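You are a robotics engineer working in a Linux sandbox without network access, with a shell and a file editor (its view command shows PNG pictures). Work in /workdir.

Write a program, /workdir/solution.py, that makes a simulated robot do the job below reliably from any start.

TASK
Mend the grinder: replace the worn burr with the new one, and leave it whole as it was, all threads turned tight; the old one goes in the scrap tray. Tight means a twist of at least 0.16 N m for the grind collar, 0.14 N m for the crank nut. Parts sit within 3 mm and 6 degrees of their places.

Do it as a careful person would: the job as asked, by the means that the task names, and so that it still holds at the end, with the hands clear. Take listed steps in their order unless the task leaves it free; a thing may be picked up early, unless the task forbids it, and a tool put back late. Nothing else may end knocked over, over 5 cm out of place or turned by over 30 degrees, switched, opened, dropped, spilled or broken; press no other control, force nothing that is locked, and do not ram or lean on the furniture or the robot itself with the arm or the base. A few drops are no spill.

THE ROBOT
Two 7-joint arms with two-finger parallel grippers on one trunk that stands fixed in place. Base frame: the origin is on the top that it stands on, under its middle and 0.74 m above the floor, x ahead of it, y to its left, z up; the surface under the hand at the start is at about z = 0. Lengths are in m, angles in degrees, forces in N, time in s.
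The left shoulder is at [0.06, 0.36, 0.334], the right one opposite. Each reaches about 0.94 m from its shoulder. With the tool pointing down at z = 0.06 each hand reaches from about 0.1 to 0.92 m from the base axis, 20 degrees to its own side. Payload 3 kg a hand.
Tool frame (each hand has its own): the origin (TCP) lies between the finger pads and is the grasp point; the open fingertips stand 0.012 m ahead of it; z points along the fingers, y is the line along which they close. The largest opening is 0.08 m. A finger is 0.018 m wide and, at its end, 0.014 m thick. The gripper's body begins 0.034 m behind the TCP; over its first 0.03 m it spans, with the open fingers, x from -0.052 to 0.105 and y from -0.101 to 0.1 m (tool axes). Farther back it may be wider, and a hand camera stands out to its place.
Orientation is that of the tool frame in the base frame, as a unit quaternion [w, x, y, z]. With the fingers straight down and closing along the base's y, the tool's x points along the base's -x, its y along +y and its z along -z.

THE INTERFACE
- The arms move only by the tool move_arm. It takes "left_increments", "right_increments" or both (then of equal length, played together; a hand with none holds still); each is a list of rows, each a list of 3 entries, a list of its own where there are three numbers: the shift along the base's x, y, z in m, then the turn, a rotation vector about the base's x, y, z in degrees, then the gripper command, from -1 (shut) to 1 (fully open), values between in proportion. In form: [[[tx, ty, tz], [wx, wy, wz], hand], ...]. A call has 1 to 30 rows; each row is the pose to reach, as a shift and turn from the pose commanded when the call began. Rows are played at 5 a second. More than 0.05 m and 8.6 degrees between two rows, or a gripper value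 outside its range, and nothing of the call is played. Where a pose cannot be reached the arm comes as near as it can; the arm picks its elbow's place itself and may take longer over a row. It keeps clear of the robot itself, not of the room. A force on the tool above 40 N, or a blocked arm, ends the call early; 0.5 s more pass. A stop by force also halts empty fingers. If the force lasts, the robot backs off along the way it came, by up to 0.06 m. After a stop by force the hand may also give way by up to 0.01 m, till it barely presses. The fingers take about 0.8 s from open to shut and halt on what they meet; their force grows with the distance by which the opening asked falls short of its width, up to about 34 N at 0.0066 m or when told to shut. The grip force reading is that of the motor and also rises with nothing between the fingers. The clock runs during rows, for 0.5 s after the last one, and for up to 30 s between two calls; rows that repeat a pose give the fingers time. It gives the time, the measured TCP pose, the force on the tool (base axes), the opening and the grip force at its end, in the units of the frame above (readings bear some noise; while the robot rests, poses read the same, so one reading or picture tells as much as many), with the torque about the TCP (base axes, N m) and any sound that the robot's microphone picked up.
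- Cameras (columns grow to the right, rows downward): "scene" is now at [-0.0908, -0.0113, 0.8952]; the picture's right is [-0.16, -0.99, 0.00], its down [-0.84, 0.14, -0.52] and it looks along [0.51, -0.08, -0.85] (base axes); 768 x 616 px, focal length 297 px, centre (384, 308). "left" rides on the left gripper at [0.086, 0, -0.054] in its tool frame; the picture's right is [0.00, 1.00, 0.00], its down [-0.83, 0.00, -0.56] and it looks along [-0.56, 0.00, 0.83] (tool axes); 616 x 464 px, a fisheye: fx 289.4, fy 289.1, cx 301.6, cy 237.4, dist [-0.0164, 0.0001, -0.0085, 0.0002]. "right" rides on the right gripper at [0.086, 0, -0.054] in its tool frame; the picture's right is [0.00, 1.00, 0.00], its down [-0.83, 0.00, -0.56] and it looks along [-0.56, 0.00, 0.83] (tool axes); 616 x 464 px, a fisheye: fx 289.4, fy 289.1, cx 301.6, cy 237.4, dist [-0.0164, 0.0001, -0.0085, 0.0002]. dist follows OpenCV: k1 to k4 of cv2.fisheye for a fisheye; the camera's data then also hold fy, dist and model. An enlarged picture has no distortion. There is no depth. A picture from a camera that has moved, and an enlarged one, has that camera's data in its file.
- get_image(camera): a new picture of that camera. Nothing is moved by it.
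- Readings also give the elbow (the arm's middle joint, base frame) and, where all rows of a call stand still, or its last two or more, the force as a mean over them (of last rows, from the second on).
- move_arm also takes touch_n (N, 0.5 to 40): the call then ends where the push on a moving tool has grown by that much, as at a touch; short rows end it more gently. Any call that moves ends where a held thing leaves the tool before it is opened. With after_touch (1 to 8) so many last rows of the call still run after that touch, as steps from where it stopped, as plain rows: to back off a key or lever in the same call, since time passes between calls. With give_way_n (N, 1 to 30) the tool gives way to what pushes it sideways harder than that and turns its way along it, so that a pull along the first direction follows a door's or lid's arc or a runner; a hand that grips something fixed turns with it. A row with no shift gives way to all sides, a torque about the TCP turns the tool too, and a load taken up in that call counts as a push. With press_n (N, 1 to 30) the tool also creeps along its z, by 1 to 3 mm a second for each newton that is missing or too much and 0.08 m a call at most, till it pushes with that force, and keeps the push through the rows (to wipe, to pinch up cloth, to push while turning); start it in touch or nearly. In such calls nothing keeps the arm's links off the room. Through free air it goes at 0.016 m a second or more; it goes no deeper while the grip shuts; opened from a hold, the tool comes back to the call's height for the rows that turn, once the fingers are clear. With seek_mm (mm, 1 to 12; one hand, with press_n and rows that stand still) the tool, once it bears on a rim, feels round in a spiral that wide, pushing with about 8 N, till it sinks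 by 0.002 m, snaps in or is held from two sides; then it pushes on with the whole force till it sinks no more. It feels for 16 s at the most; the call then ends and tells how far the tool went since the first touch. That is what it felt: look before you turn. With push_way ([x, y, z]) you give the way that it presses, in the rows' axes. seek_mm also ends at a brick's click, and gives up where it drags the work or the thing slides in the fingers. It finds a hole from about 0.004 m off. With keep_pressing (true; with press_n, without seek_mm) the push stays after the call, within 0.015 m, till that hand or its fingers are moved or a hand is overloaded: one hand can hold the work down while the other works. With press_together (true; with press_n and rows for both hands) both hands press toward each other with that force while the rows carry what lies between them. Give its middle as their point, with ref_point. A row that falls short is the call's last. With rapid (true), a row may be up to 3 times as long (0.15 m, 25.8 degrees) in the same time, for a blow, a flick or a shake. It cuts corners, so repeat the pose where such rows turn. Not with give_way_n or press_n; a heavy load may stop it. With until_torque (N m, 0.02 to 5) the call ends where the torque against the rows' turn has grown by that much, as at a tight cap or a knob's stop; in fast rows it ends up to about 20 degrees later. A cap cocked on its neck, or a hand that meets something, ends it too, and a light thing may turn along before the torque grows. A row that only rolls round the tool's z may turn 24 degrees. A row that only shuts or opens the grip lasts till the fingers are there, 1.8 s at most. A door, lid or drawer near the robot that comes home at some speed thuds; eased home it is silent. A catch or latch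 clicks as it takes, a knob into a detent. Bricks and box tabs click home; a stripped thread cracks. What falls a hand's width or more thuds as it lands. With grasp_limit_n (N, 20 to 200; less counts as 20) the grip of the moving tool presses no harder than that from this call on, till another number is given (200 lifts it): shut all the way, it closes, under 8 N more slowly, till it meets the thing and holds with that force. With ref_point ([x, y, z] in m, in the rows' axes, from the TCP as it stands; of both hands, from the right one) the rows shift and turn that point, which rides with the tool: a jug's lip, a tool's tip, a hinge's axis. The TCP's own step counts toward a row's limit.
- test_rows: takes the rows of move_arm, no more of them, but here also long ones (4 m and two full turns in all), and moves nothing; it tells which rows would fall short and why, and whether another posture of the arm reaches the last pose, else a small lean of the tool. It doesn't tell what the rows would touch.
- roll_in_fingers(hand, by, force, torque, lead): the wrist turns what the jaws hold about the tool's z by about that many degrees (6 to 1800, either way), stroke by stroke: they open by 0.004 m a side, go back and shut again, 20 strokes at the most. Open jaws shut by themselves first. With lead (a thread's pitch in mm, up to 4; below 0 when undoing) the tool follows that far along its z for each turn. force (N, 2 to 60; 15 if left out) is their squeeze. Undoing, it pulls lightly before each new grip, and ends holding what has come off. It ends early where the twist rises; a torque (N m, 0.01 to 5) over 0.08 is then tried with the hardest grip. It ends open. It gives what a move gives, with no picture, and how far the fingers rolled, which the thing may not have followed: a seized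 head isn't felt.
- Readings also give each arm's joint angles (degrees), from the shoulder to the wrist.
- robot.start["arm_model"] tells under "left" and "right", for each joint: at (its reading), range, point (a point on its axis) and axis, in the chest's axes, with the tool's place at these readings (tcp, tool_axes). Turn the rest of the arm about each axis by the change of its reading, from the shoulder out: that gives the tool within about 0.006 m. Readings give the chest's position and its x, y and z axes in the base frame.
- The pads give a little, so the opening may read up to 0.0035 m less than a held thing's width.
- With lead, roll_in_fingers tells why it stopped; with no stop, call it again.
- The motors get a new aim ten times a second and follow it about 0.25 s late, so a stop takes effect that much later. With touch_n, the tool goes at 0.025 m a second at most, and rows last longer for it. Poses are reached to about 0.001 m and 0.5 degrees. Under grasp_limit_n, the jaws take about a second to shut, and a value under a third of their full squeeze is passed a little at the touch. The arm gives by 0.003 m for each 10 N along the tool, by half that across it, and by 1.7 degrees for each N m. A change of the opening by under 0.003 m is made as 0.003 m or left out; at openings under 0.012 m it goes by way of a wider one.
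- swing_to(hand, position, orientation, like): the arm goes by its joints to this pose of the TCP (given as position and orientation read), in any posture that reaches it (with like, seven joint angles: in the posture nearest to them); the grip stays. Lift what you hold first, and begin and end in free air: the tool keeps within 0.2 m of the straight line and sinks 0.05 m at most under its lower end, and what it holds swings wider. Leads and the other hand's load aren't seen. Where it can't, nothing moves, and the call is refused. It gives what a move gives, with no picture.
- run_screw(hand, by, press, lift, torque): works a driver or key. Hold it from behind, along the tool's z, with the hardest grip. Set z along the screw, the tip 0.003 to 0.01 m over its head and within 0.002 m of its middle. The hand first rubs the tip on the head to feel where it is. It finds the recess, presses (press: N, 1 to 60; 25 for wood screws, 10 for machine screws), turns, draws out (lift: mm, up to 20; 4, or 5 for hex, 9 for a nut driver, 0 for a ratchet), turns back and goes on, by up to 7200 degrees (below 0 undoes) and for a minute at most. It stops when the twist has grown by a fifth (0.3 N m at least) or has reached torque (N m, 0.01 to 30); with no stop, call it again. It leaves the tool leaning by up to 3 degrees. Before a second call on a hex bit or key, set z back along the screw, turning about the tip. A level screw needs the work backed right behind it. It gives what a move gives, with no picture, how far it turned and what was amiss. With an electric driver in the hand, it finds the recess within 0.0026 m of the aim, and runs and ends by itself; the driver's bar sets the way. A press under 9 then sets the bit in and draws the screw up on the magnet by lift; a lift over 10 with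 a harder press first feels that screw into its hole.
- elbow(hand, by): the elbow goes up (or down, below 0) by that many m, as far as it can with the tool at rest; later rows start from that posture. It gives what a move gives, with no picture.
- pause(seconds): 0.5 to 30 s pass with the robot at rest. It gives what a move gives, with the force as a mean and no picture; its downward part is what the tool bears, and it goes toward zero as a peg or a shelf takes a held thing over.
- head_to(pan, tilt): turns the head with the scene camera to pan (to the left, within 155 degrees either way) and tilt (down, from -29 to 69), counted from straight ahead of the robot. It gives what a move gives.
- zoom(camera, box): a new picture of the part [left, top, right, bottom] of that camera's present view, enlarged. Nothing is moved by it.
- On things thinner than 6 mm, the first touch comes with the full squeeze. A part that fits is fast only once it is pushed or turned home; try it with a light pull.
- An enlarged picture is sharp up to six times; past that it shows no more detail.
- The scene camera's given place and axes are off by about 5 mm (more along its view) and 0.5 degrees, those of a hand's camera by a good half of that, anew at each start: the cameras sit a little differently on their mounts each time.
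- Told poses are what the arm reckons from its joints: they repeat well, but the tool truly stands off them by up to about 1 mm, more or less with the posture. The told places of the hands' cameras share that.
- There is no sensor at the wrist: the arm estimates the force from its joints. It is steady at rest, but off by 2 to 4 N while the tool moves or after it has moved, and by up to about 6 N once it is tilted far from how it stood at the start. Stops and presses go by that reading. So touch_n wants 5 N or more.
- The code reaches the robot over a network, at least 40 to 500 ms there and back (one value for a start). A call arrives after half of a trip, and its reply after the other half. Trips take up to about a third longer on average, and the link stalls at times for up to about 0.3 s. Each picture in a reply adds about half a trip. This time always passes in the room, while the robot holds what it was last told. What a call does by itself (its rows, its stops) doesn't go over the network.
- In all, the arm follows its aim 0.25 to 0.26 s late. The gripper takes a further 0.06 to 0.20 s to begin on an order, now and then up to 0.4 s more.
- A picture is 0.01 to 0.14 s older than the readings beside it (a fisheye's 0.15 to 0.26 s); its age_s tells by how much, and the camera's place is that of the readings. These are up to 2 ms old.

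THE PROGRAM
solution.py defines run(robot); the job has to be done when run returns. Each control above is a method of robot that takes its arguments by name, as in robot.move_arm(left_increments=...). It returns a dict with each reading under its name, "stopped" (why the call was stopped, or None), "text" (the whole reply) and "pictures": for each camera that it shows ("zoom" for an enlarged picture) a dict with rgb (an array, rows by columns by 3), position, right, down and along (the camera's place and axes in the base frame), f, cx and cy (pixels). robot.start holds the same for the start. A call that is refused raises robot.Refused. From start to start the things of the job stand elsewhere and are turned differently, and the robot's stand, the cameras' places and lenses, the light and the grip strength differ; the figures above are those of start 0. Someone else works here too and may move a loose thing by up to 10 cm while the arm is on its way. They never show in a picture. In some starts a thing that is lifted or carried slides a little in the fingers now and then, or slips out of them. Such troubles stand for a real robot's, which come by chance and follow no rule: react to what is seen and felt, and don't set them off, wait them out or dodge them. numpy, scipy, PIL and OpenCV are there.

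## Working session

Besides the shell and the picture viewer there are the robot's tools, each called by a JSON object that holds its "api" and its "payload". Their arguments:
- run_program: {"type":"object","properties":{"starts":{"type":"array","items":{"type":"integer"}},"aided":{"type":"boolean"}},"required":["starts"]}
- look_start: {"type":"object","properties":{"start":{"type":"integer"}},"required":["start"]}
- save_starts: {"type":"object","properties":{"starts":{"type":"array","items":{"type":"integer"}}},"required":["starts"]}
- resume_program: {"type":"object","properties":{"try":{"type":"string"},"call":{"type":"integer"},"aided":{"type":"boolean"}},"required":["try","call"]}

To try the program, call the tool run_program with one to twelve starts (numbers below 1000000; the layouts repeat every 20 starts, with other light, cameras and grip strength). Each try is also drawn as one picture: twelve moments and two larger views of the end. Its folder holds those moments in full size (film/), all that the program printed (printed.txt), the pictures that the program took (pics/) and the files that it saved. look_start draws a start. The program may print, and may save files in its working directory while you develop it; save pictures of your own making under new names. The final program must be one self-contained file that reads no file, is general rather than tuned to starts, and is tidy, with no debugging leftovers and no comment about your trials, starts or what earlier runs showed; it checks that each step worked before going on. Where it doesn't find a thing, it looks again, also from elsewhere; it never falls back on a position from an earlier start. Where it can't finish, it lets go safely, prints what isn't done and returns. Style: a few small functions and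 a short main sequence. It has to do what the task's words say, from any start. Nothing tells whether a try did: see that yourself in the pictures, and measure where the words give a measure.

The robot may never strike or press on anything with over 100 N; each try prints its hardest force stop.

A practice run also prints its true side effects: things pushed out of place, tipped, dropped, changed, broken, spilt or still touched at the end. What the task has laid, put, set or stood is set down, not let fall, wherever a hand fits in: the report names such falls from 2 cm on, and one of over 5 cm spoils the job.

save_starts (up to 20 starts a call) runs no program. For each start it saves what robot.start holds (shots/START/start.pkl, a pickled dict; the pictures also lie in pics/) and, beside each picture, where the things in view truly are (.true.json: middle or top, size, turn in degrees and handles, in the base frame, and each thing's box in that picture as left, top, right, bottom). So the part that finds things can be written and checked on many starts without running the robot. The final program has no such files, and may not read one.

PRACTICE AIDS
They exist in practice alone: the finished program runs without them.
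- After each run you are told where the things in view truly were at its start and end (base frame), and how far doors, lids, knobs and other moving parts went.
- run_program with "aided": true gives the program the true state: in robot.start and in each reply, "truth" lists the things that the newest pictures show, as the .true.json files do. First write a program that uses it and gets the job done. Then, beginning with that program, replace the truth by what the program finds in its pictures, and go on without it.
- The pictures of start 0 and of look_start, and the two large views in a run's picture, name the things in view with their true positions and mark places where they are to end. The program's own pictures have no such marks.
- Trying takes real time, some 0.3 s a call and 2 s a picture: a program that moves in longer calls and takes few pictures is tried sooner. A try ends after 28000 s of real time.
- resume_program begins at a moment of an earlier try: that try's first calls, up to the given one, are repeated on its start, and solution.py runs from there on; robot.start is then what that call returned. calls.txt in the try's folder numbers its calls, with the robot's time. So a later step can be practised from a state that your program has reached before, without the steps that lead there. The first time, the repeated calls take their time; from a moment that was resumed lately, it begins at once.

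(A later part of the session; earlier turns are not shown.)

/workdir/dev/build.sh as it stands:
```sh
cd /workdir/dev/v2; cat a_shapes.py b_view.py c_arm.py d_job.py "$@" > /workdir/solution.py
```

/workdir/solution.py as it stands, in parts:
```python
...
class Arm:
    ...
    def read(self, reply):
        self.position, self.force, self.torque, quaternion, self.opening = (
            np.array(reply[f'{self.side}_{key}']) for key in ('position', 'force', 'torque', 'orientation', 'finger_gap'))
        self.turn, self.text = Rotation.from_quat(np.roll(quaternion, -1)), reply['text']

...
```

```bash
cd /workdir && cat dev/v2/c_arm.py
```

```text
# ---------------------------------------------------------------- the arm
# A pose is (x, y, z, yaw, tilt): the hand leans by tilt toward the heading yaw, and its fingers close level.

class Setback(Exception):
    """A move or a check has failed; the step can be tried again."""


HAND = np.vstack([box((-13, 13), (-101, 101), (-34, -34), step=12), box((-25, 25), (-101, 101), (-100, -55), step=17),
                  box((-52, -31), (-18, 18), (-88, -47), step=13), box((71, 107), (-22, 22), (-84, -57), step=15),
                  box((89, 89), (-22, 22), (-45, -45), step=12), box((-50, 50), (-50, 50), (-170, -100), step=18),
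                  box((-65, 65), (-65, 65), (-290, -190), step=34)])
FINGER = box((-9, 9), (0, 18), (-34, 12), step=12)
YAWS = range(-80, 271, 10)
HOME = np.array([0.33, -0.5, 0.45, 0, 0])


def tool_turn(pose):
    return turn_of(pose[3], 180 + pose[4])


def hand_points(pose, gap):
    finger = FINGER + [0, gap / 2, 0]
    return tool_turn(pose).apply(np.vstack([HAND, finger, finger * [1, -1, 1]])) + pose[:3]


def at_height(pose, z):
    return np.r_[pose[:2], z, pose[3:]]


def raised(pose, by):
    return at_height(pose, pose[2] + by)


def line(start, end, step=0.04, turn=8):
    count = max(1, np.linalg.norm((end - start)[:3]) / step, np.linalg.norm((end - start)[3:]) / turn)
    return list(np.linspace(start, end, int(np.ceil(count)) + 1)[1:])


def hand_yaw(angle):
    return 95 + wrap(angle - 95)


def strain(pose):
    """How ill a pose suits the right arm: too near the robot, too far out or twisted."""
    wrist = pose[:3] + 0.21 * np.sin(np.radians(pose[4])) * heading(pose[3])
    reach, stretch = apart(pose, SHOULDER), apart(wrist, SHOULDER)
    excess = (0.33 - reach, reach - 0.64, 0.35 - stretch, stretch - 0.74,
              0.24 - np.hypot(*wrist[:2]), 0.32 - apart(wrist, SHOULDER * [1, -1, 1]))
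    return 4 * np.maximum(excess, 0).sum() + 0.0007 * abs(pose[3] - bearing(pose[:3] - SHOULDER) - 20)


class Arm:
    def __init__(self, robot, side):
        self.robot, self.side, self.gap = robot, side, 0.08
        self.read(robot.start)
        self.adopt()

    def read(self, reply):
        self.position, self.force, self.torque, quaternion, self.opening = (
            np.array(reply[f'{self.side}_{key}']) for key in ('position', 'force', 'torque', 'orientation', 'finger_gap'))
        self.turn, self.text = Rotation.from_quat(np.roll(quaternion, -1)), reply['text']

    def adopt(self):
        """Count further moves from the measured pose."""
        axes = self.turn.as_matrix()
        yaw, tilt = hand_yaw(bearing([axes[1, 1], -axes[0, 1]])), bearing([-axes[2, 2], axes[2, 0]])
        self.pose, self.aim = np.r_[self.position, yaw, tilt], self.turn

    def rows(self, poses, gaps):
        return {self.side + '_increments': [
            [(pose[:3] - self.pose[:3]).tolist(), (tool_turn(pose) * self.aim.inv()).as_rotvec(degrees=True).tolist(),
             float(gap / 0.04 - 1)] for pose, gap in zip(poses, gaps)]}

    def reaches(self, poses):
        return self.robot.test_rows(**self.rows(poses, [self.gap] * len(poses)))['text'].startswith('every row')

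    def play(self, poses, gaps=None, **options):
        """Go through the poses; True if a stop that the options ask for has ended them early."""
        gaps = gaps or [self.gap] * len(poses)
        for first in range(0, len(poses), 30):
            some, grips = poses[first:first + 30], gaps[first:first + 30]
            reply = self.robot.move_arm(**self.rows(some, grips), **options)
            self.read(reply)
            self.pose, self.aim, self.gap = some[-1].copy(), tool_turn(some[-1]), grips[-1]
            stopped = reply['stopped'] or ''
            if 'changed by' in stopped:
                self.pose[2] = self.position[2]
                return True
            if stopped or np.linalg.norm(self.position - self.pose[:3]) > 0.015:
                self.adopt()
                if options and stopped and not any(word in stopped for word in ('left the tool', 'blocked', 'limit')):
                    return True
                raise Setback(stopped or 'the arm fell short')
        return False

    def move(self, pose, gap=None, step=0.04):
        for _ in range(3):
            poses = line(self.pose, pose, step)
            self.play(poses, None if gap is None else [gap] * len(poses))
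            if np.linalg.norm(self.position - pose[:3]) < 0.004 and (self.turn * self.aim.inv()).magnitude() < 0.05:
                return
            self.rest()
        raise Setback('the arm fell short')

    def rest(self, seconds=0.5):
        self.read(self.robot.pause(seconds=seconds))
        self.adopt()

    def settle(self):
        """Come to rest and take out what is left of the error."""
        pose = self.pose
        self.rest()
        self.play([pose] * 2)

    def feel(self, z, force=6, step=0.04):
        """Go straight down to this height; True if something is touched on the way."""
        return self.play(line(self.pose, at_height(self.pose, z), step), touch_n=force)

    def fingers(self, gap):
        self.play([self.pose] * 2, [gap] * 2)


# ---------------------------------------------------------------- the hand camera

SEEN = 0.25


def camera_axes(picture):
    return np.array([picture['right'], picture['down'], picture['along']]).T


def match(picture, shape, spots, reach, step, turns=(0,)):
    """The best fit of the shape near one of the spots."""
    corners = np.vstack([bounds(shape, spot) for spot in spots])
    middle, size = (corners.min(0) + corners.max(0)) / 2, np.ptp(corners, axis=0)
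    view = View(picture, middle, size[:2].max() / 2 + size[2] / 3 + reach + 0.01, step)
    return view.best(shape, spots, reach, turns)


def spun(spot, turns):
    return [Spot(spot.place, turn_of(turn) * spot.turn) for turn in turns]


class Eyes:
    def __init__(self, robot, arm):
        self.robot, self.arm = robot, arm
        self.mount = np.array([0, -0.0411, -0.093])  # from the TCP to the camera, in the camera's axes

    def placed(self, picture):
        return dict(picture, position=picture['tcp'] + camera_axes(picture) @ self.mount)

    def picture(self, centre, half):
        """A picture of the level square round this point, enlarged if the square is small."""
        reply = self.robot.get_image(camera='right')
        picture = self.placed(dict(reply['pictures']['right'], tcp=self.arm.position))
        pixels = project(picture, centre + half * box((-1000, 1000), (-1000, 1000), (0, 0)))
        size = max(np.ptp(pixels, axis=0).max(), 104)
        if size > 400:
            return picture
        corner = np.clip((pixels.min(0) + pixels.max(0) - size) / 2, 0, np.array(picture['rgb'].shape[1::-1]) - size)
        reply = self.robot.zoom(camera='right', box=[int(value) for value in (*corner, *(corner + size))])
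        return self.placed(dict(reply['pictures']['zoom'], tcp=self.arm.position))

    def calibrate(self, pictures, nut):
        """Correct the camera's mount until all these pictures agree on the nut's place, and return that place."""
        for reach, step in (0.015, 0.0003), (0.004, 0.0002):
            terms, misses = [], []
            for picture in map(self.placed, pictures):
                seen = match(picture, NUT.top, [Spot(nut)], reach, step)
                if seen.score > SEEN:
                    ray = bounds(NUT.top, seen)[1][2] * np.eye(3)[2] + seen.place * [1, 1, 0] - picture['position']
                    across = np.eye(3) - np.outer(ray, ray) / (ray @ ray)
                    terms.append(across @ np.c_[camera_axes(picture), -np.eye(3)[:, :2]])
                    misses.append(across @ (nut - seen.place))
            if len(terms) < len(pictures) - 1:
                raise Setback('the crank nut is not where the grinder seemed to be')
            change = np.linalg.lstsq(np.vstack(terms), np.hstack(misses), rcond=None)[0]
            self.mount, nut = self.mount + change[:3], nut + [*change[3:], 0]
        if abs(np.vstack(terms) @ change - np.hstack(misses)).max() > 0.002:
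            raise Setback('the pictures of the crank nut do not agree')
        return nut

    def find(self, part, spot, reach, swing=15):
        """Measure where a part lies that is known to be within reach and swing of this spot."""
        shape = part.top if upright(spot) else part.body + part.top + part.under
        low, high = bounds(shape, spot)
        picture = self.picture((low + high) / 2, (high - low)[:2].max() * (0.5 + swing / 180) + reach + 0.005)
        step = max(0.00015, (high - low).max() / (130 if upright(spot) and part is not CRANK else 300))
        if upright(spot) and not part.period:
            return match(picture, shape, [spot], reach, step)
        return match(picture, shape, spun(spot, range(-swing, swing + 1, 3)), reach, step, np.arange(-2, 2.1, 0.5))

    def recognise(self, part, rests, point):
        """The likeliest way for the part to lie, if it is what covers this point of the table."""
        picture, found = self.picture(point, 0.09), []
        for lean, spin in rests:
            spots = []
            for yaw in range(0, 360, 10) if lean % 180 or part is CRANK else [0]:
                turn = turn_of(yaw, lean, spin)
                low, high = bounds(part.body, Spot(np.zeros(3), turn))
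                middle = point + (picture['position'] - point) * (high - low)[2] / 2 / picture['position'][2]
                spots.append(Spot(middle - (low + high) / 2, turn))
            turns = range(-6, 7, 2) if len(spots) > 1 else [0]
            found.append(match(picture, part.body + part.top + part.under, spots, 0.03, 0.0006, turns))
        return max(found, key=lambda spot: spot.score)
```

```bash
cd /workdir && cat dev/v2/d_job.py
```

```text
# ---------------------------------------------------------------- the job

def read_scene(picture):
    """The wall's x and the spots of grinder, tray and leaflet in a picture of the head camera."""
    view = View(picture, np.array([0.8, 0.15, 0]), 0.25, 0.004)
    green = np.median(view.green[..., 0], 0)
    wall = view.points[0, 2 + (green[:-4] - green[4:]).argmax(), 0]
    view = View(picture, np.array([wall - 0.57, -0.1, 0]), 0.55, 0.003)
    tray = view.best(TRAY, spun(Spot(view.reddest()), range(0, 180, 10)), 0.05, range(-4, 5, 2))
    view.only(~view.table())

    def anywhere(shape, nearest, yaws):
        places = [p for p in box((nearest, 650), (-450, 350), (0, 0), step=130) if apart(p, tray.place) > 0.08]
        return view.best(shape, [spot for p in places for spot in spun(Spot(p), yaws)], 0.08, range(-6, 7, 2))
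    return wall, anywhere(GRINDER, 250, range(0, 90, 15)), tray, anywhere(LEAFLET, 400, range(-48, 49, 6))


def open_gap(part):
    return min(0.08, part.width + 0.02)


class Job:
    def __init__(self, robot):
        self.robot, self.arm = robot, Arm(robot, 'right')
        self.eyes = Eyes(robot, self.arm)
        self.wall = self.axis = self.tray = self.crank_yaw = None
        self.fixtures = []      # pieces of what never moves
        self.spots = {}         # where each part is, unless it is held or lost
        self.held = self.grip = None    # the part in the hand and its spot in the tool's frame
        self.lost_at = None     # where a search begins
        self.upset = False      # whether the part of this step may have toppled

    # ------------------------------------------------------------ getting about

    def seat(self, part):
        return Spot(self.axis + [0, 0, part.seat], turn_of(self.crank_yaw))

    def over_post(self, place):
        return apart(place, self.axis) < 0.01

    def carried(self, pose):
        return Spot(pose[:3] + tool_turn(pose).apply(self.grip.place), tool_turn(pose) * self.grip.turn)

    def pieces(self, but=None):
        parts = [piece for part, spot in self.spots.items() if part is not but for piece in placed(part.body, spot)]
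        return self.fixtures + placed(TRAY_ROOM, self.tray) + parts

    def obstacles(self, but=None):
        return solids(self.pieces(but) + [box((-15, 300), (-1500, 1500), (-100, 1500)) + [self.wall, 0, 0]])

    def clear(self, poses, gap, obstacles, margin):
        for pose in poses:
            load = placed(self.held.body, self.carried(pose)) if self.held else []
            if clearance(np.vstack([hand_points(pose, gap), *load]), obstacles) < margin:
                return False
        return True

    def route(self, goal):
        """Up, across at the lowest free height, and down; None if there is no free height."""
        start, obstacles = self.arm.pose, self.obstacles()
        for margin in 0.012, 0.002:
            for z in max(start[2], goal[2]) + np.arange(0, 0.35, 0.02):
                first, last = at_height(start, z), at_height(goal, z)
                for via in [], [np.r_[first[:3], last[3:]]], [np.r_[last[:3], first[3:]]]:
                    corners = [first, *via, last]
                    poses = [pose for leg in zip(corners, corners[1:]) for pose in line(*leg, 0.015)]
                    if self.clear(poses[::-1], self.arm.gap, obstacles, margin):
                        return [*corners, goal]

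    def travel(self, goal, gap=None):
        route = self.route(goal)
        if not route:
            raise Setback('there is no free way')
        for pose in route:
            if abs(pose - self.arm.pose).max() > 0.002:
                self.arm.move(pose, gap)
        self.arm.settle()

    def choose(self, options, gap, margins, but=None):
        """The cheapest of these (cost, pose) that the hand can get down to, with a wide margin if there is one."""
        obstacles = self.obstacles(but)
        poses = [pose for _, pose in sorted(options, key=lambda option: option[0] + strain(option[1]))]
        for margin in margins:
            free = (pose for pose in poses
                    if self.clear((raised(pose, by) for by in np.arange(0, 0.2, 0.02)), gap, obstacles, margin))
            for _, pose in zip(range(25), free):
                route = self.route(raised(pose, 0.05))
                if route and self.arm.reaches([*route, pose]):
                    return pose
        raise Setback('the hand cannot get there')

    # ------------------------------------------------------------ finding things

    def survey(self):
        """Find the wall, grinder, tray and leaflet with the head camera, then the grinder's axis with the hand's."""
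        left = Arm(self.robot, 'left')
        left.rest()
        left.move(HOME * [1, -1, 1, 1, 1])
        for pan, shift in (0, 0), (-15, 0.1), (15, -0.1):
            self.arm.move(at_height(self.arm.pose, HOME[2]))
            self.arm.move(HOME + [shift, 0, 0, 0, 0])
            self.robot.head_to(pan=pan, tilt=60)
            self.wall, grinder, self.tray, leaflet = read_scene(self.robot.get_image(camera='scene')['pictures']['scene'])
            if grinder.score > 0.6 and self.tray.score > 0.35 and leaflet.score > 0.25:
                break
        else:
            raise Setback('the grinder, the tray or the leaflet is not to be seen')
        self.fixtures = ROBOT_FEET + placed(LEAFLET_ROOM, leaflet)
        nut, pictures = grinder.place + [0, 0, NUT.seat], []
        for view in (0.24, -20, 0), (0.25, 20, 45), (0.25, 90, 45), (0.26, 90, 0), (0.24, 150, 45), (0.24, 200, 0):
            self.travel(np.r_[nut[:2], view])
            pictures.append(self.eyes.picture(nut + [0, 0, NUT.hold], 0.05))
            if len(pictures) == 1:
                nut = match(pictures[0], NUT.top, [Spot(nut)], 0.035, 0.0004).place
        self.axis = self.eyes.calibrate(pictures, nut) * [1, 1, 0]
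        shift = self.axis - grinder.place
        self.wall, self.tray = self.wall + shift[0], Spot(self.tray.place + shift, self.tray.turn)
        self.fixtures = (ROBOT_FEET + placed(LEAFLET_ROOM, Spot(leaflet.place + shift, leaflet.turn))
                         + placed(GRINDER_ROOM, Spot(self.axis, grinder.turn)))
        self.crank_yaw = 0
        self.crank_yaw = facing(self.inspect(CRANK, 180))
        self.spots, self.lost_at = {part: self.seat(part) for part in STACK + [WORN]}, self.axis

    def inspect(self, part, swing):
        """Look at a part in the grinder, from another side if need be."""
        for yaw in 90, 40, 140:
            self.travel(np.r_[self.axis[:2], 0.245, yaw, 45])
            spot = self.eyes.find(part, self.seat(part), 0.003, swing)
            if spot.score > SEEN:
                return spot
        raise Setback(f'the {part.name} is not to be seen in the grinder')

    def guesses(self, part):
        """Where the part was left, then the likeliest thing on the table from one vantage point after another."""
        if part in self.spots:
            self.lost_at = self.spots[part].place
            yield self.spots[part]
            del self.spots[part]
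        around = [self.axis + 0.2 * heading(angle) for angle in range(0, 360, 60)]
        for vantage in [self.lost_at] + sorted(around, key=lambda place: apart(place, self.lost_at)):
            options = [(4 * apart(place, vantage), np.r_[place[:2], 0.37, yaw, 20])
                       for place in vantage + box((-150, 150), (-150, 150), (0, 0), step=50) for yaw in YAWS[::3]]
            self.travel(self.choose(options, 0.08, [0.02]))
            below = self.arm.position * [1, 1, 0] - 0.06 * heading(self.arm.pose[3])
            view = View(self.eyes.picture(below, 0.3), below, 0.3, 0.0015)
            hand = placed([FINGER + [0, y, 0] for y in (-0.058, 0, 0.04)], Spot(self.arm.position, self.arm.turn))
            points = sorted(view.strays(self.pieces() + hand, self.wall), key=lambda point: apart(point, self.lost_at))
            rests = part.rests if self.upset else part.rests[:1]
            found = [self.eyes.recognise(part, rests, point) for point in points[:5]]
            if found and max(spot.score for spot in found) > SEEN:
                yield max(found, key=lambda spot: spot.score)
                self.spots.pop(part, None)

    def locate(self, part):
        """Look at a loose part from close above until it is seen to be where it was thought to be."""
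        for spot in self.guesses(part):
            for _ in range(4):
                self.spots[part] = spot
                low, high = bounds(part.body, spot)
                middle = spot.place if upright(spot) else (low + high) / 2
                yaws = hand_yaw(facing(spot) + 180) if part is CRANK and upright(spot) else None
                options = [(2 * by + (45 - tilt) / 200 + (0 if yaws is None else abs(yaw - yaws) / 200),
                            np.r_[middle[:2], high[2] + by, yaw, tilt])
                           for by in (0.045, 0.1, 0.2) for tilt in (45, 25, 0) for yaw in YAWS]
                self.travel(self.choose(options, open_gap(part), [0.012]), open_gap(part))
                seen = self.eyes.find(part, spot, 0.02, 30 if part.period == 60 else 15)
                if seen.score < SEEN:
                    break
                if apart(seen.place, spot.place) < 0.005:
                    self.spots[part] = seen
                    return
                spot = seen
        raise Setback(f'the {part.name} is not to be found')

    def locate_tray(self):
        for _ in range(4):
            options = [(0, np.r_[self.tray.place[:2], 0.22, yaw, 45]) for yaw in YAWS]
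            self.travel(self.choose(options, self.arm.gap, [0.012]))
            view = View(self.eyes.picture(self.tray.place, 0.25), self.tray.place, 0.25, 0.0015)
            spots = spun(self.tray, range(-40, 41, 5)) + spun(Spot(view.reddest()), range(0, 180, 10))
            before, self.tray = self.tray, view.best(TRAY, spots, 0.05, range(-3, 4))
            if self.tray.score > SEEN and apart(before.place, self.tray.place) < 0.02:
                return
        raise Setback('the tray is not to be found')

    # ------------------------------------------------------------ taking and putting

    def grasp(self, part):
        """The usual grip if there is room for it, else one by which the part can be stood up or moved."""
        spot = self.spots[part]
        yaws = [hand_yaw(facing(spot) + 180)] if part is CRANK else YAWS
        usual = [np.r_[spot.place + [0, 0, part.hold], yaw, part.tilt] for yaw in yaws if upright(spot)]
        if self.over_post(spot.place):
            return min(usual, key=lambda pose: abs(pose[3] - 90)), True
        options = [(0, pose) for pose in usual]
        up, point = spot.turn.apply([0, 0, 1]), spot.place + spot.turn.apply(part.waist)
        standing = abs(up[2]) > 0.95
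        point[2] = part.waist[2] if standing else max(point[2], 0.0155)
        for yaw in YAWS if standing else hand_yaw(bearing(up) + np.array([0, 180])):
            lean = bearing([up[2], up @ heading(yaw)])
            for tilt in range(-45, 56, 5):
                pose = np.r_[point, yaw, tilt]
                if hand_points(pose, 0)[:, 2].min() > 0.0005 and (standing or tilt * lean >= 0):
                    options.append((0.5 + abs(wrap(tilt - lean - 10)) / 100, pose))
        pose = self.choose(options, open_gap(part), [0.012, 0.003], but=part)
        return pose, any(pose is option for option in usual)

    def close_on(self, part, pose):
        """Come down on the part and grip it."""
        arm = self.arm
        self.travel(at_height(pose, 0.225) if self.over_post(pose) and pose[2] < 0.18 else raised(pose, 0.05),
                    open_gap(part))
        if arm.feel(pose[2], 10):
            raise Setback(f'the hand met something over the {part.name}')
        arm.fingers(0)
        spot = self.spots.pop(part)
        self.held, self.lost_at = part, spot.place
        self.grip = Spot(tool_turn(pose).inv().apply(spot.place - pose[:3]), tool_turn(pose).inv() * spot.turn)
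        if not self.holding():
            self.held = None
            raise Setback(f'the {part.name} is not between the fingers')

    def holding(self):
        return abs(self.arm.opening - self.held.width) < 0.003

    def lift(self):
        """Raise the held part off the table, or free of the grinder."""
        arm, part = self.arm, self.held
        if not self.over_post(arm.pose):
            return arm.move(raised(arm.pose, 0.05))
        if part in THREADS:
            self.unscrew(part, THREADS[part])
        arm.play(line(arm.pose, raised(arm.pose, 0.012), 0.004), [0] * 3)
        arm.move(at_height(arm.pose, max(arm.pose[2], POST_TOP + 0.018 + part.hold)), step=0.03)

    def take(self, part):
        """Get the part into its usual grip from wherever it is, putting it down in between if that takes more."""
        for _ in range(6):
            if part not in self.spots or not self.over_post(self.spots[part].place):
                self.locate(part)
            pose, usual = self.grasp(part)
            self.close_on(part, pose)
            self.lift()
            if usual:
                return
            self.park()
            self.upset = True
        raise Setback(f'the {part.name} cannot be stood up')

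    def landing(self):
        """The TCP's height and tilt for setting the held part down: upright if the hand can lean that far."""
        up, options = self.grip.turn.apply([0, 0, 1]), []
        for tilt in range(-45, 71):
            pose = np.array([0, 0, 0, 0, tilt])
            part, hand = -bounds(self.held.body, self.carried(pose))[0][2], -hand_points(pose, 0)[:, 2].min()
            lean = abs(wrap(tilt - bearing([-up[2], up[0]])))
            options.append((abs(wrap(lean, 90)) + lean / 7.5 + 3000 * max(0, hand - part), max(part, hand), tilt))
        return min(options)[1:]

    def set_down(self, pose):
        arm, part = self.arm, self.held
        self.travel(raised(pose, 0.05))
        arm.move(raised(pose, 0.02))
        for _ in range(2):
            if arm.position[2] > pose[2] + 0.002:
                arm.feel(pose[2] - 0.012, step=0.002)
        self.let_go(self.carried(pose))

    def let_go(self, spot):
        arm, part = self.arm, self.held
        if not self.holding():
            raise Setback(f'the {part.name} has slipped')
        arm.fingers(open_gap(part))
        self.held, self.lost_at = None, spot.place * [1, 1, 0]
        if spot.turn.apply([0, 0, 1])[2] > 0.999:
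            self.spots[part] = spot
        arm.move(at_height(arm.pose, max(arm.pose[2] + 0.05, 0.225 if self.over_post(arm.pose) else 0)), step=0.03)

    def park(self):
        """Set the held part down on a free patch of the table near the grinder."""
        part, obstacles, options = self.held, self.obstacles(), []
        z, tilt = self.landing()
        twist = facing(self.carried(np.array([0, 0, 0, 0, tilt])))
        for place in box((100, 620), (-400, 300), (0, 0), step=20):
            room = clearance(place[None], obstacles, 0.11) - part.width / 2
            for turn in range(-60, 121, 20) if room > 0.035 else []:
                cost = apart(place, self.axis) - min(room, 0.06)
                cost += abs(wrap(turn + twist + 160)) / 400 if part is CRANK else 0
                options.append((cost, np.r_[place[:2], z, bearing(place - SHOULDER) + turn, tilt]))
        self.set_down(self.choose(options, open_gap(part), [0.025, 0.01]))

    # ------------------------------------------------------------ threads and fits

    def regrip(self, part, z, yaw):
        """Let go of a threaded part, swing the hand back and grip it again."""
        pose = np.r_[self.axis[:2], z, yaw, part.tilt]
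        poses = [self.arm.pose, *line(self.arm.pose, pose, turn=THREADS[part].row), pose, pose]
        self.arm.play(poses, [part.width + 0.012] * (len(poses) - 1) + [part.width - 0.008])

    def unscrew(self, part, thread):
        """Undo the part stroke by stroke, until it follows a light pull."""
        arm, z, stroke = self.arm, self.arm.position[2], []
        for _ in range(int((thread.turns + 2) * 360 / (thread.high - thread.low))):
            arm.play(stroke + [at_height(stroke[-1] if stroke else arm.pose, z + 0.003)] * 2)
            if arm.position[2] > z + 0.002:
                return
            self.regrip(part, z, thread.low)
            z += thread.pitch * (thread.high - thread.low) / 360
            stroke = line(arm.pose, np.r_[self.axis[:2], z, thread.high, part.tilt], turn=thread.row)
        raise Setback(f'the {part.name} does not come off')

    def twist(self, part):
        """Turn a little further and measure the torque that the part bears, from the change as the fingers open."""
        arm = self.arm
        arm.play([arm.pose - [0, 0, 0, 6, 0]] * 4)
        loaded = arm.torque[2]
        arm.play([arm.pose] * 4, [part.width + 0.012] * 4)
        return loaded - arm.torque[2]

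    def tighten(self, part, thread):
        """Screw the part down stroke by stroke, until it has had its turns and bears more than the torque asked."""
        arm, z, left = self.arm, self.arm.position[2] - 0.001, thread.turns * 360
        for _ in range(40):
            start = arm.pose[3]
            end = np.r_[self.axis[:2], z - thread.pitch * (start - thread.low) / 360, thread.low, part.tilt]
            row = thread.row if left > 400 else min(thread.row, 10)
            stopped = arm.play(line(arm.pose, end, turn=row), until_torque=thread.torque)
            left -= start - arm.pose[3]
            z = max(z - thread.pitch * (start - arm.pose[3]) / 360, part.seat + part.hold)
            if (stopped or left < 0) and self.twist(part) > 0.2 and left < 300:
                return arm.fingers(part.width - 0.008)
            if left < -720:
                break
            self.regrip(part, z, thread.high)
        raise Setback(f'the {part.name} does not get tight')

    def insert(self, part):
        """Lower the part over the post by touch, feeling round for the way in where it bears on a rim."""
        arm = self.arm
        home = part.seat + part.hold + (0.006 if part in THREADS else 0.001 if part is HOPPER else 0)
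        for attempt in range(4):
            if attempt == 1:
                arm.play([raised(arm.pose, -0.003)] * 2)
                arm.play([at_height(arm.pose, arm.position[2] + 0.001)])
            elif attempt:
                arm.play([arm.pose] * 4, press_n=8, seek_mm=4, push_way=[0, 0, -1])
                arm.adopt()
            arm.feel(home - 0.004)
            if arm.position[2] < home + 0.002:
                return
        raise Setback(f'the {part.name} does not go in')

    def snap_in(self):
        arm = self.arm
        while arm.force[2] < 34 and arm.pose[2] > HOPPER.seat + HOPPER.hold - 0.014:
            arm.play([raised(arm.pose, -0.0015)] * 2)
            if 'snap' in arm.text:
                return arm.play([at_height(arm.pose, arm.position[2])])
        raise Setback('the hopper does not snap in')

    def align(self, part):
        """Turn a seated part until it faces the way that the crank did at the start."""
        for _ in range(4):
            self.spots[part] = Spot(self.seat(part).place, self.inspect(part, 30).turn)
            error = wrap(self.crank_yaw - facing(self.spots[part]), part.period)
            if abs(error) < 2.5:
                return
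            self.close_on(part, self.grasp(part)[0])
            self.arm.move(self.arm.pose + [0, 0, 0, error, 0])
            self.let_go(self.seat(part))

    # ------------------------------------------------------------ the steps

    def remove(self, part):
        self.take(part)
        self.park()

    def scrap(self, part):
        self.take(part)
        self.locate_tray()
        options = [(0, np.r_[self.tray.place[:2], part.hold + 0.004, yaw, part.tilt]) for yaw in YAWS]
        self.set_down(self.choose(options, open_gap(part), [0.012, 0.003]))
        self.locate(part)
        if apart(self.spots[part].place, self.tray.place) > 0.06:
            raise Setback(f'the {part.name} is not in the tray')

    def mount(self, part):
        self.take(part)
        yaw = THREADS[part].high if part in THREADS else 90
        pose = np.r_[self.axis[:2], POST_TOP + 0.018 + part.hold, yaw, part.tilt]
        if part.period:
            pose[3] += wrap(self.crank_yaw - facing(self.carried(pose)), part.period)
        self.travel(pose)
        self.insert(part)
        if part in THREADS:
            self.tighten(part, THREADS[part])
        if part is HOPPER:
            self.snap_in()
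        self.let_go(self.seat(part))
        if part.period:
            self.align(part)

    def withdraw(self):
        self.travel(HOME, 0.08)

    def free_hand(self):
        """After a setback: put down what the hand still holds, or note that it has lost it."""
        arm, part = self.arm, self.held
        arm.rest(2)
        if part and self.holding():
            self.lift()
            return self.park()
        if part:
            self.held, self.lost_at = None, arm.position * [1, 1, 0]
            if self.over_post(arm.pose):
                self.spots[part] = self.seat(part)
        if part or arm.gap < 0.02:
            arm.fingers(max(open_gap(part or NUT), min(0.08, arm.opening + 0.01)))
        arm.move(at_height(arm.pose, max(arm.pose[2], 0.25)), step=0.03)

    def manages(self, step, *parts):
        """Do a step, beginning it anew after each setback; False if it keeps failing."""
        for attempt in range(6):
            self.upset = attempt > 0
            try:
                if attempt or self.held:
                    self.free_hand()
                step(*parts)
                return True
            except (Setback, self.robot.Refused) as setback:
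                print('Setback:', setback)
        return False


def run(robot):
    job = Job(robot)
    steps = [('find the grinder', job.survey), ('find the new burr', job.locate, NEW),
             *((f'take off the {part.name}', job.remove, part) for part in STACK),
             ('put the worn burr in the tray', job.scrap, WORN),
             *((f'fit the {part.name}', job.mount, part) for part in [NEW] + STACK[::-1])]
    while steps and job.manages(*steps[0][1:]):
        del steps[0]
    job.manages(job.withdraw)
    print('Not done: ' + ', '.join(step[0] for step in steps) if steps else 'The grinder is mended.')
```

```bash
cd /workdir && cat dev/v2/z_dev.py dev/v2/z_drop.py dev/lib.py
```

```text
# ================================================================ dev only
import functools, time as _time, traceback
LOG = open('log.txt', 'w')
NOW = [0.0, 0, 0]
TRUTH = {}
ELBOW = []
NAMES = {'crank': 'grinder crank', 'hopper': 'copper hopper'}
def log(*a):
    with np.printoptions(precision=4, suppress=True, linewidth=250):
        print('%6.1f c%d' % (NOW[0], NOW[1]), *a, file=LOG, flush=True)

def show(v):
    if isinstance(v, Part): return v.name
    if isinstance(v, Spot): return 'Spot(%s ypr%s %.2f)' % (np.round(v.place * 1000, 1), np.round([facing(v), np.degrees(np.arccos(np.clip(v.turn.apply([0, 0, 1])[2], -1, 1))), bearing(v.turn.apply([0, 0, 1]))], 1), v.score)
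    if isinstance(v, np.ndarray) and v.size < 7: return str(np.round(v, 4).tolist())
    if isinstance(v, (tuple,)) and not hasattr(v, '_fields'): return '(' + ' '.join(map(show, v)) + ')'
    if isinstance(v, (int, float, bool, np.floating)): return '%.4g' % v
    return '' if v is None else '.'

class Proxy:
    def __init__(self, robot): self.r, self.start, self.Refused = robot, robot.start, robot.Refused
    def __getattr__(self, name):
        def call(**kw):
            NOW[1] += 1
            r = getattr(self.r, name)(**kw)
            NOW[0] = r.get('time', NOW[0]); NOW[2] += len(r.get('pictures') or {})
            for t in r.get('truth', []): TRUTH[t['name']] = t
            if 'right_elbow' in r: ELBOW.append(r['right_elbow'] + r['right_joint angles'])
            opts = {k: v for k, v in kw.items() if not k.endswith('increments')}
            extra = [l for l in r['text'].split('\n') if l.startswith(('heard', 'the right', 'row'))]
            if name == 'move_arm' and (opts or extra or r['stopped']):
                log('     move', opts, (r['stopped'] or '')[:75], [e[:110] for e in extra], np.array(r['right_position']), np.array(r['right_force']), 'Tz', r['right_torque'][2], 'gap', r['right_finger_gap'])
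            if name == 'test_rows' and not r['text'].startswith('every'): log('     test', r['text'][:130].replace('\n', ' '))
            if name in ('get_image', 'zoom'):
                p = list(r['pictures'].values())[0]
                log('     pic', NOW[2], name, 'tcp', np.array(JOB[0].arm.position), 'mount', JOB[0].eyes.mount)
            return r
        return call

import pickle
KEPT = []
_picture = Eyes.picture
def picture(self, centre, half):
    p = _picture(self, centre, half); LAST[0] = {k: v for k, v in p.items() if k != 'rgb'}; LAST[0]['n'] = NOW[2]
    return p
Eyes.picture = picture
LAST = [None]
def keep(name, part, a, out):
    plain = lambda x: (x.place, x.turn.as_quat(), x.score) if isinstance(x, Spot) else x
    KEPT.append(dict(kind=name, part=part.name, args=[plain(x) for x in a[2:]], out=plain(out), pic=LAST[0], call=NOW[1], truth=TRUTH.get(NAMES.get(part.name, part.name))))
    pickle.dump(KEPT, open('kept.pkl', 'wb'))
_strays = View.strays
def strays(self, known, wall):
    out = _strays(self, known, wall)
    KEPT.append(dict(kind='strays', known=known, wall=wall, out=out, pic=LAST[0], call=NOW[1], corner=self.corner, truth=dict(TRUTH)))
    log('   strays', [np.round(p[:2] * 1000).tolist() for p in out][:12])
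    return out
View.strays = strays

def traced(owner, name, before=False):
    f = getattr(owner, name) if isinstance(owner, type) else owner[name]
    @functools.wraps(f)
    def g(*a, **k):
        args = ' '.join(show(x) for x in a if show(x) != '.')
        if before: log('>>', name, args)
        t0 = _time.process_time()
        try: out = f(*a, **k)
        except Setback as e:
            log('!!', name, args, e, JOB[0].arm.position, JOB[0].arm.pose[3:]); raise
        if not before:
            part = next((x for x in a if isinstance(x, Part)), None)
            if name in ('find', 'recognise'): keep(name, part, a, out)
            t = part and TRUTH.get(NAMES.get(part.name, part.name))
            log('  ', name, args, '->', show(out), '[%.1fs]' % (_time.process_time() - t0), 'TRUE %s' % [t['centre'], t['yaw'], t['tilt'], t['foot_top_z']] if t and name in ('find', 'recognise') else '')
        return out
    if isinstance(owner, type): setattr(owner, name, g)
    else: owner[name] = g

for n in 'survey remove scrap mount withdraw free_hand locate locate_tray align park insert tighten unscrew close_on'.split(): traced(Job, n, True)
for n in 'choose twist landing'.split(): traced(Job, n)
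for n in 'find recognise calibrate'.split(): traced(Eyes, n)
traced(globals(), 'read_scene')
JOB = [None]
_init = Job.__init__
def _remember(self, robot): JOB[0] = self; _init(self, robot)
Job.__init__ = _remember
_run = run
def run(robot):
    try: _run(Proxy(robot))
    except Exception: log(traceback.format_exc()); print(traceback.format_exc()[-400:])
    np.save('elbow.npy', np.array(ELBOW)); log('elbow lowest', min(ELBOW, key=lambda e: e[2]))
    log('END', TRUTH.get('mill scrap'), show(JOB[0].tray))


# ================================================================ dev only: let go of parts in mid-air to practise the recovery
RNG = np.random.default_rng()
def fumble(job, goal):
    arm = job.arm
    route = job.route(goal)
    poses = [p for leg in zip([arm.pose] + route, route) for p in line(*leg)]
    far = [i for i, p in enumerate(poses) if apart(p, job.axis) > 0.06] or [len(poses) - 1]
    n = far[int(RNG.integers(0, max(1, len(far) * 2 // 3)))]
    some = poses[:n + 3]
    arm.play(some, [0] * (n + 1) + [0.08] * (len(some) - n - 1))
    arm.fingers(0.08); arm.fingers(0)
    log('FUMBLE', job.held.name, arm.position)
    raise Setback('fumbled')

def _run(robot):
    job = Job(robot)
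    job.manages(job.survey); job.manages(job.locate, NEW)
    for part in STACK + [WORN, NEW]:
        state = [True]
        def step(part):
            if state[0]:
                job.take(part); state[0] = False
                place = job.axis + 0.18 * heading(RNG.uniform(0, 360))
                fumble(job, job.choose([(0, np.r_[p[:2], 0.12, y, part.tilt]) for p in place + box((-50, 50), (-50, 50), (0, 0), step=50) for y in YAWS[::2]], 0.03, [0.02]))
            (job.scrap if part is WORN else job.remove)(part)
        ok = False
        for attempt in range(3):
            job.upset = attempt > 0
            try:
                if attempt or job.held: job.free_hand()
                step(part); ok = True; break
            except (Setback, robot.Refused) as e: log('SETBACK', e)
        robot.get_image(camera='scene')
        t = TRUTH.get(NAMES.get(part.name, part.name))
        log('RESULT', part.name, ok, t and (t['centre'], t['tilt']))
        print(part.name[-6:], ok, t and t['tilt'], end='; ')
import sys, pickle, glob, json, time, os
sys.path.insert(0,'/workdir/dev')
exec(''.join(open('/workdir/dev/v2/'+f).read() for f in ('a_shapes.py','b_view.py','c_arm.py','d_job.py')))
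from util import load, save
from index import index
np.set_printoptions(precision=2,suppress=True,linewidth=220)
P={'crank nut':NUT,'grinder crank':CRANK,'hopper cover':COVER,'copper hopper':HOPPER,'grind collar':COLLAR,'grinding ring':RING,'worn burr':WORN,'new burr':NEW}
def frame(p): return np.array([p['right'],p['down'],p['along']]).T
def fix(p,t): return dict(p,position=p['position']+frame(p)@t)
def draw(v,shape,spot,size=300):
    im=np.clip(v.rgb,0,255).astype(np.uint8); k=size/im.shape[0]
    im=cv2.resize(im,(size,size),interpolation=cv2.INTER_CUBIC)
    for pc in placed(shape,spot):
        cv2.polylines(im,[cv2.convexHull(np.int32(((v.pixels(pc)+0.5)*k-0.5)*16))],True,(0,255,255),1,cv2.LINE_AA,4)
    return im
def sheet(path,ims,cols):
    ims=list(ims)+[ims[0]*0]*(-len(ims)%cols)
    save(path,np.vstack([np.hstack(ims[i:i+cols]) for i in range(0,len(ims),cols)]))
def label(im,t): cv2.putText(im,t,(3,12),0,0.42,(255,255,0),1,cv2.LINE_AA); return im
MOUNT=np.array([0,-0.0411,-0.093])
def loadz(d):
    p=load(d['zoom']); q=load(d['full'])
    p['position']=d['tcp']+(p['position']-q['position'])+frame(p)@MOUNT
    return p
def kept(run):
    files=sorted((f for f in glob.glob(run+'/pics/*.png') if not os.path.basename(f).startswith('000')),key=lambda p:int(os.path.basename(p).split('_')[0]))
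    out=pickle.load(open(run+'/kept.pkl','rb'))
    for k in out: k['file']=files[k['pic']['n']-1]; k['run']=run
    return out
def pic_of(k): return dict(k['pic'],rgb=cv2.imread(k['file'])[:,:,::-1].copy())
def spot_of(t): return Spot(t[0],Rotation.from_quat(t[1]),t[2])
PN={p.name:p for p in P.values()}
def lean_of(s): return np.degrees(np.arccos(np.clip(s.turn.apply([0,0,1])[2],-1,1)))
```

```bash
cd /workdir && sh dev/build.sh z_dev.py && python -c "import ast;ast.parse(open('solution.py').read())"
```

```text
(no output)
```

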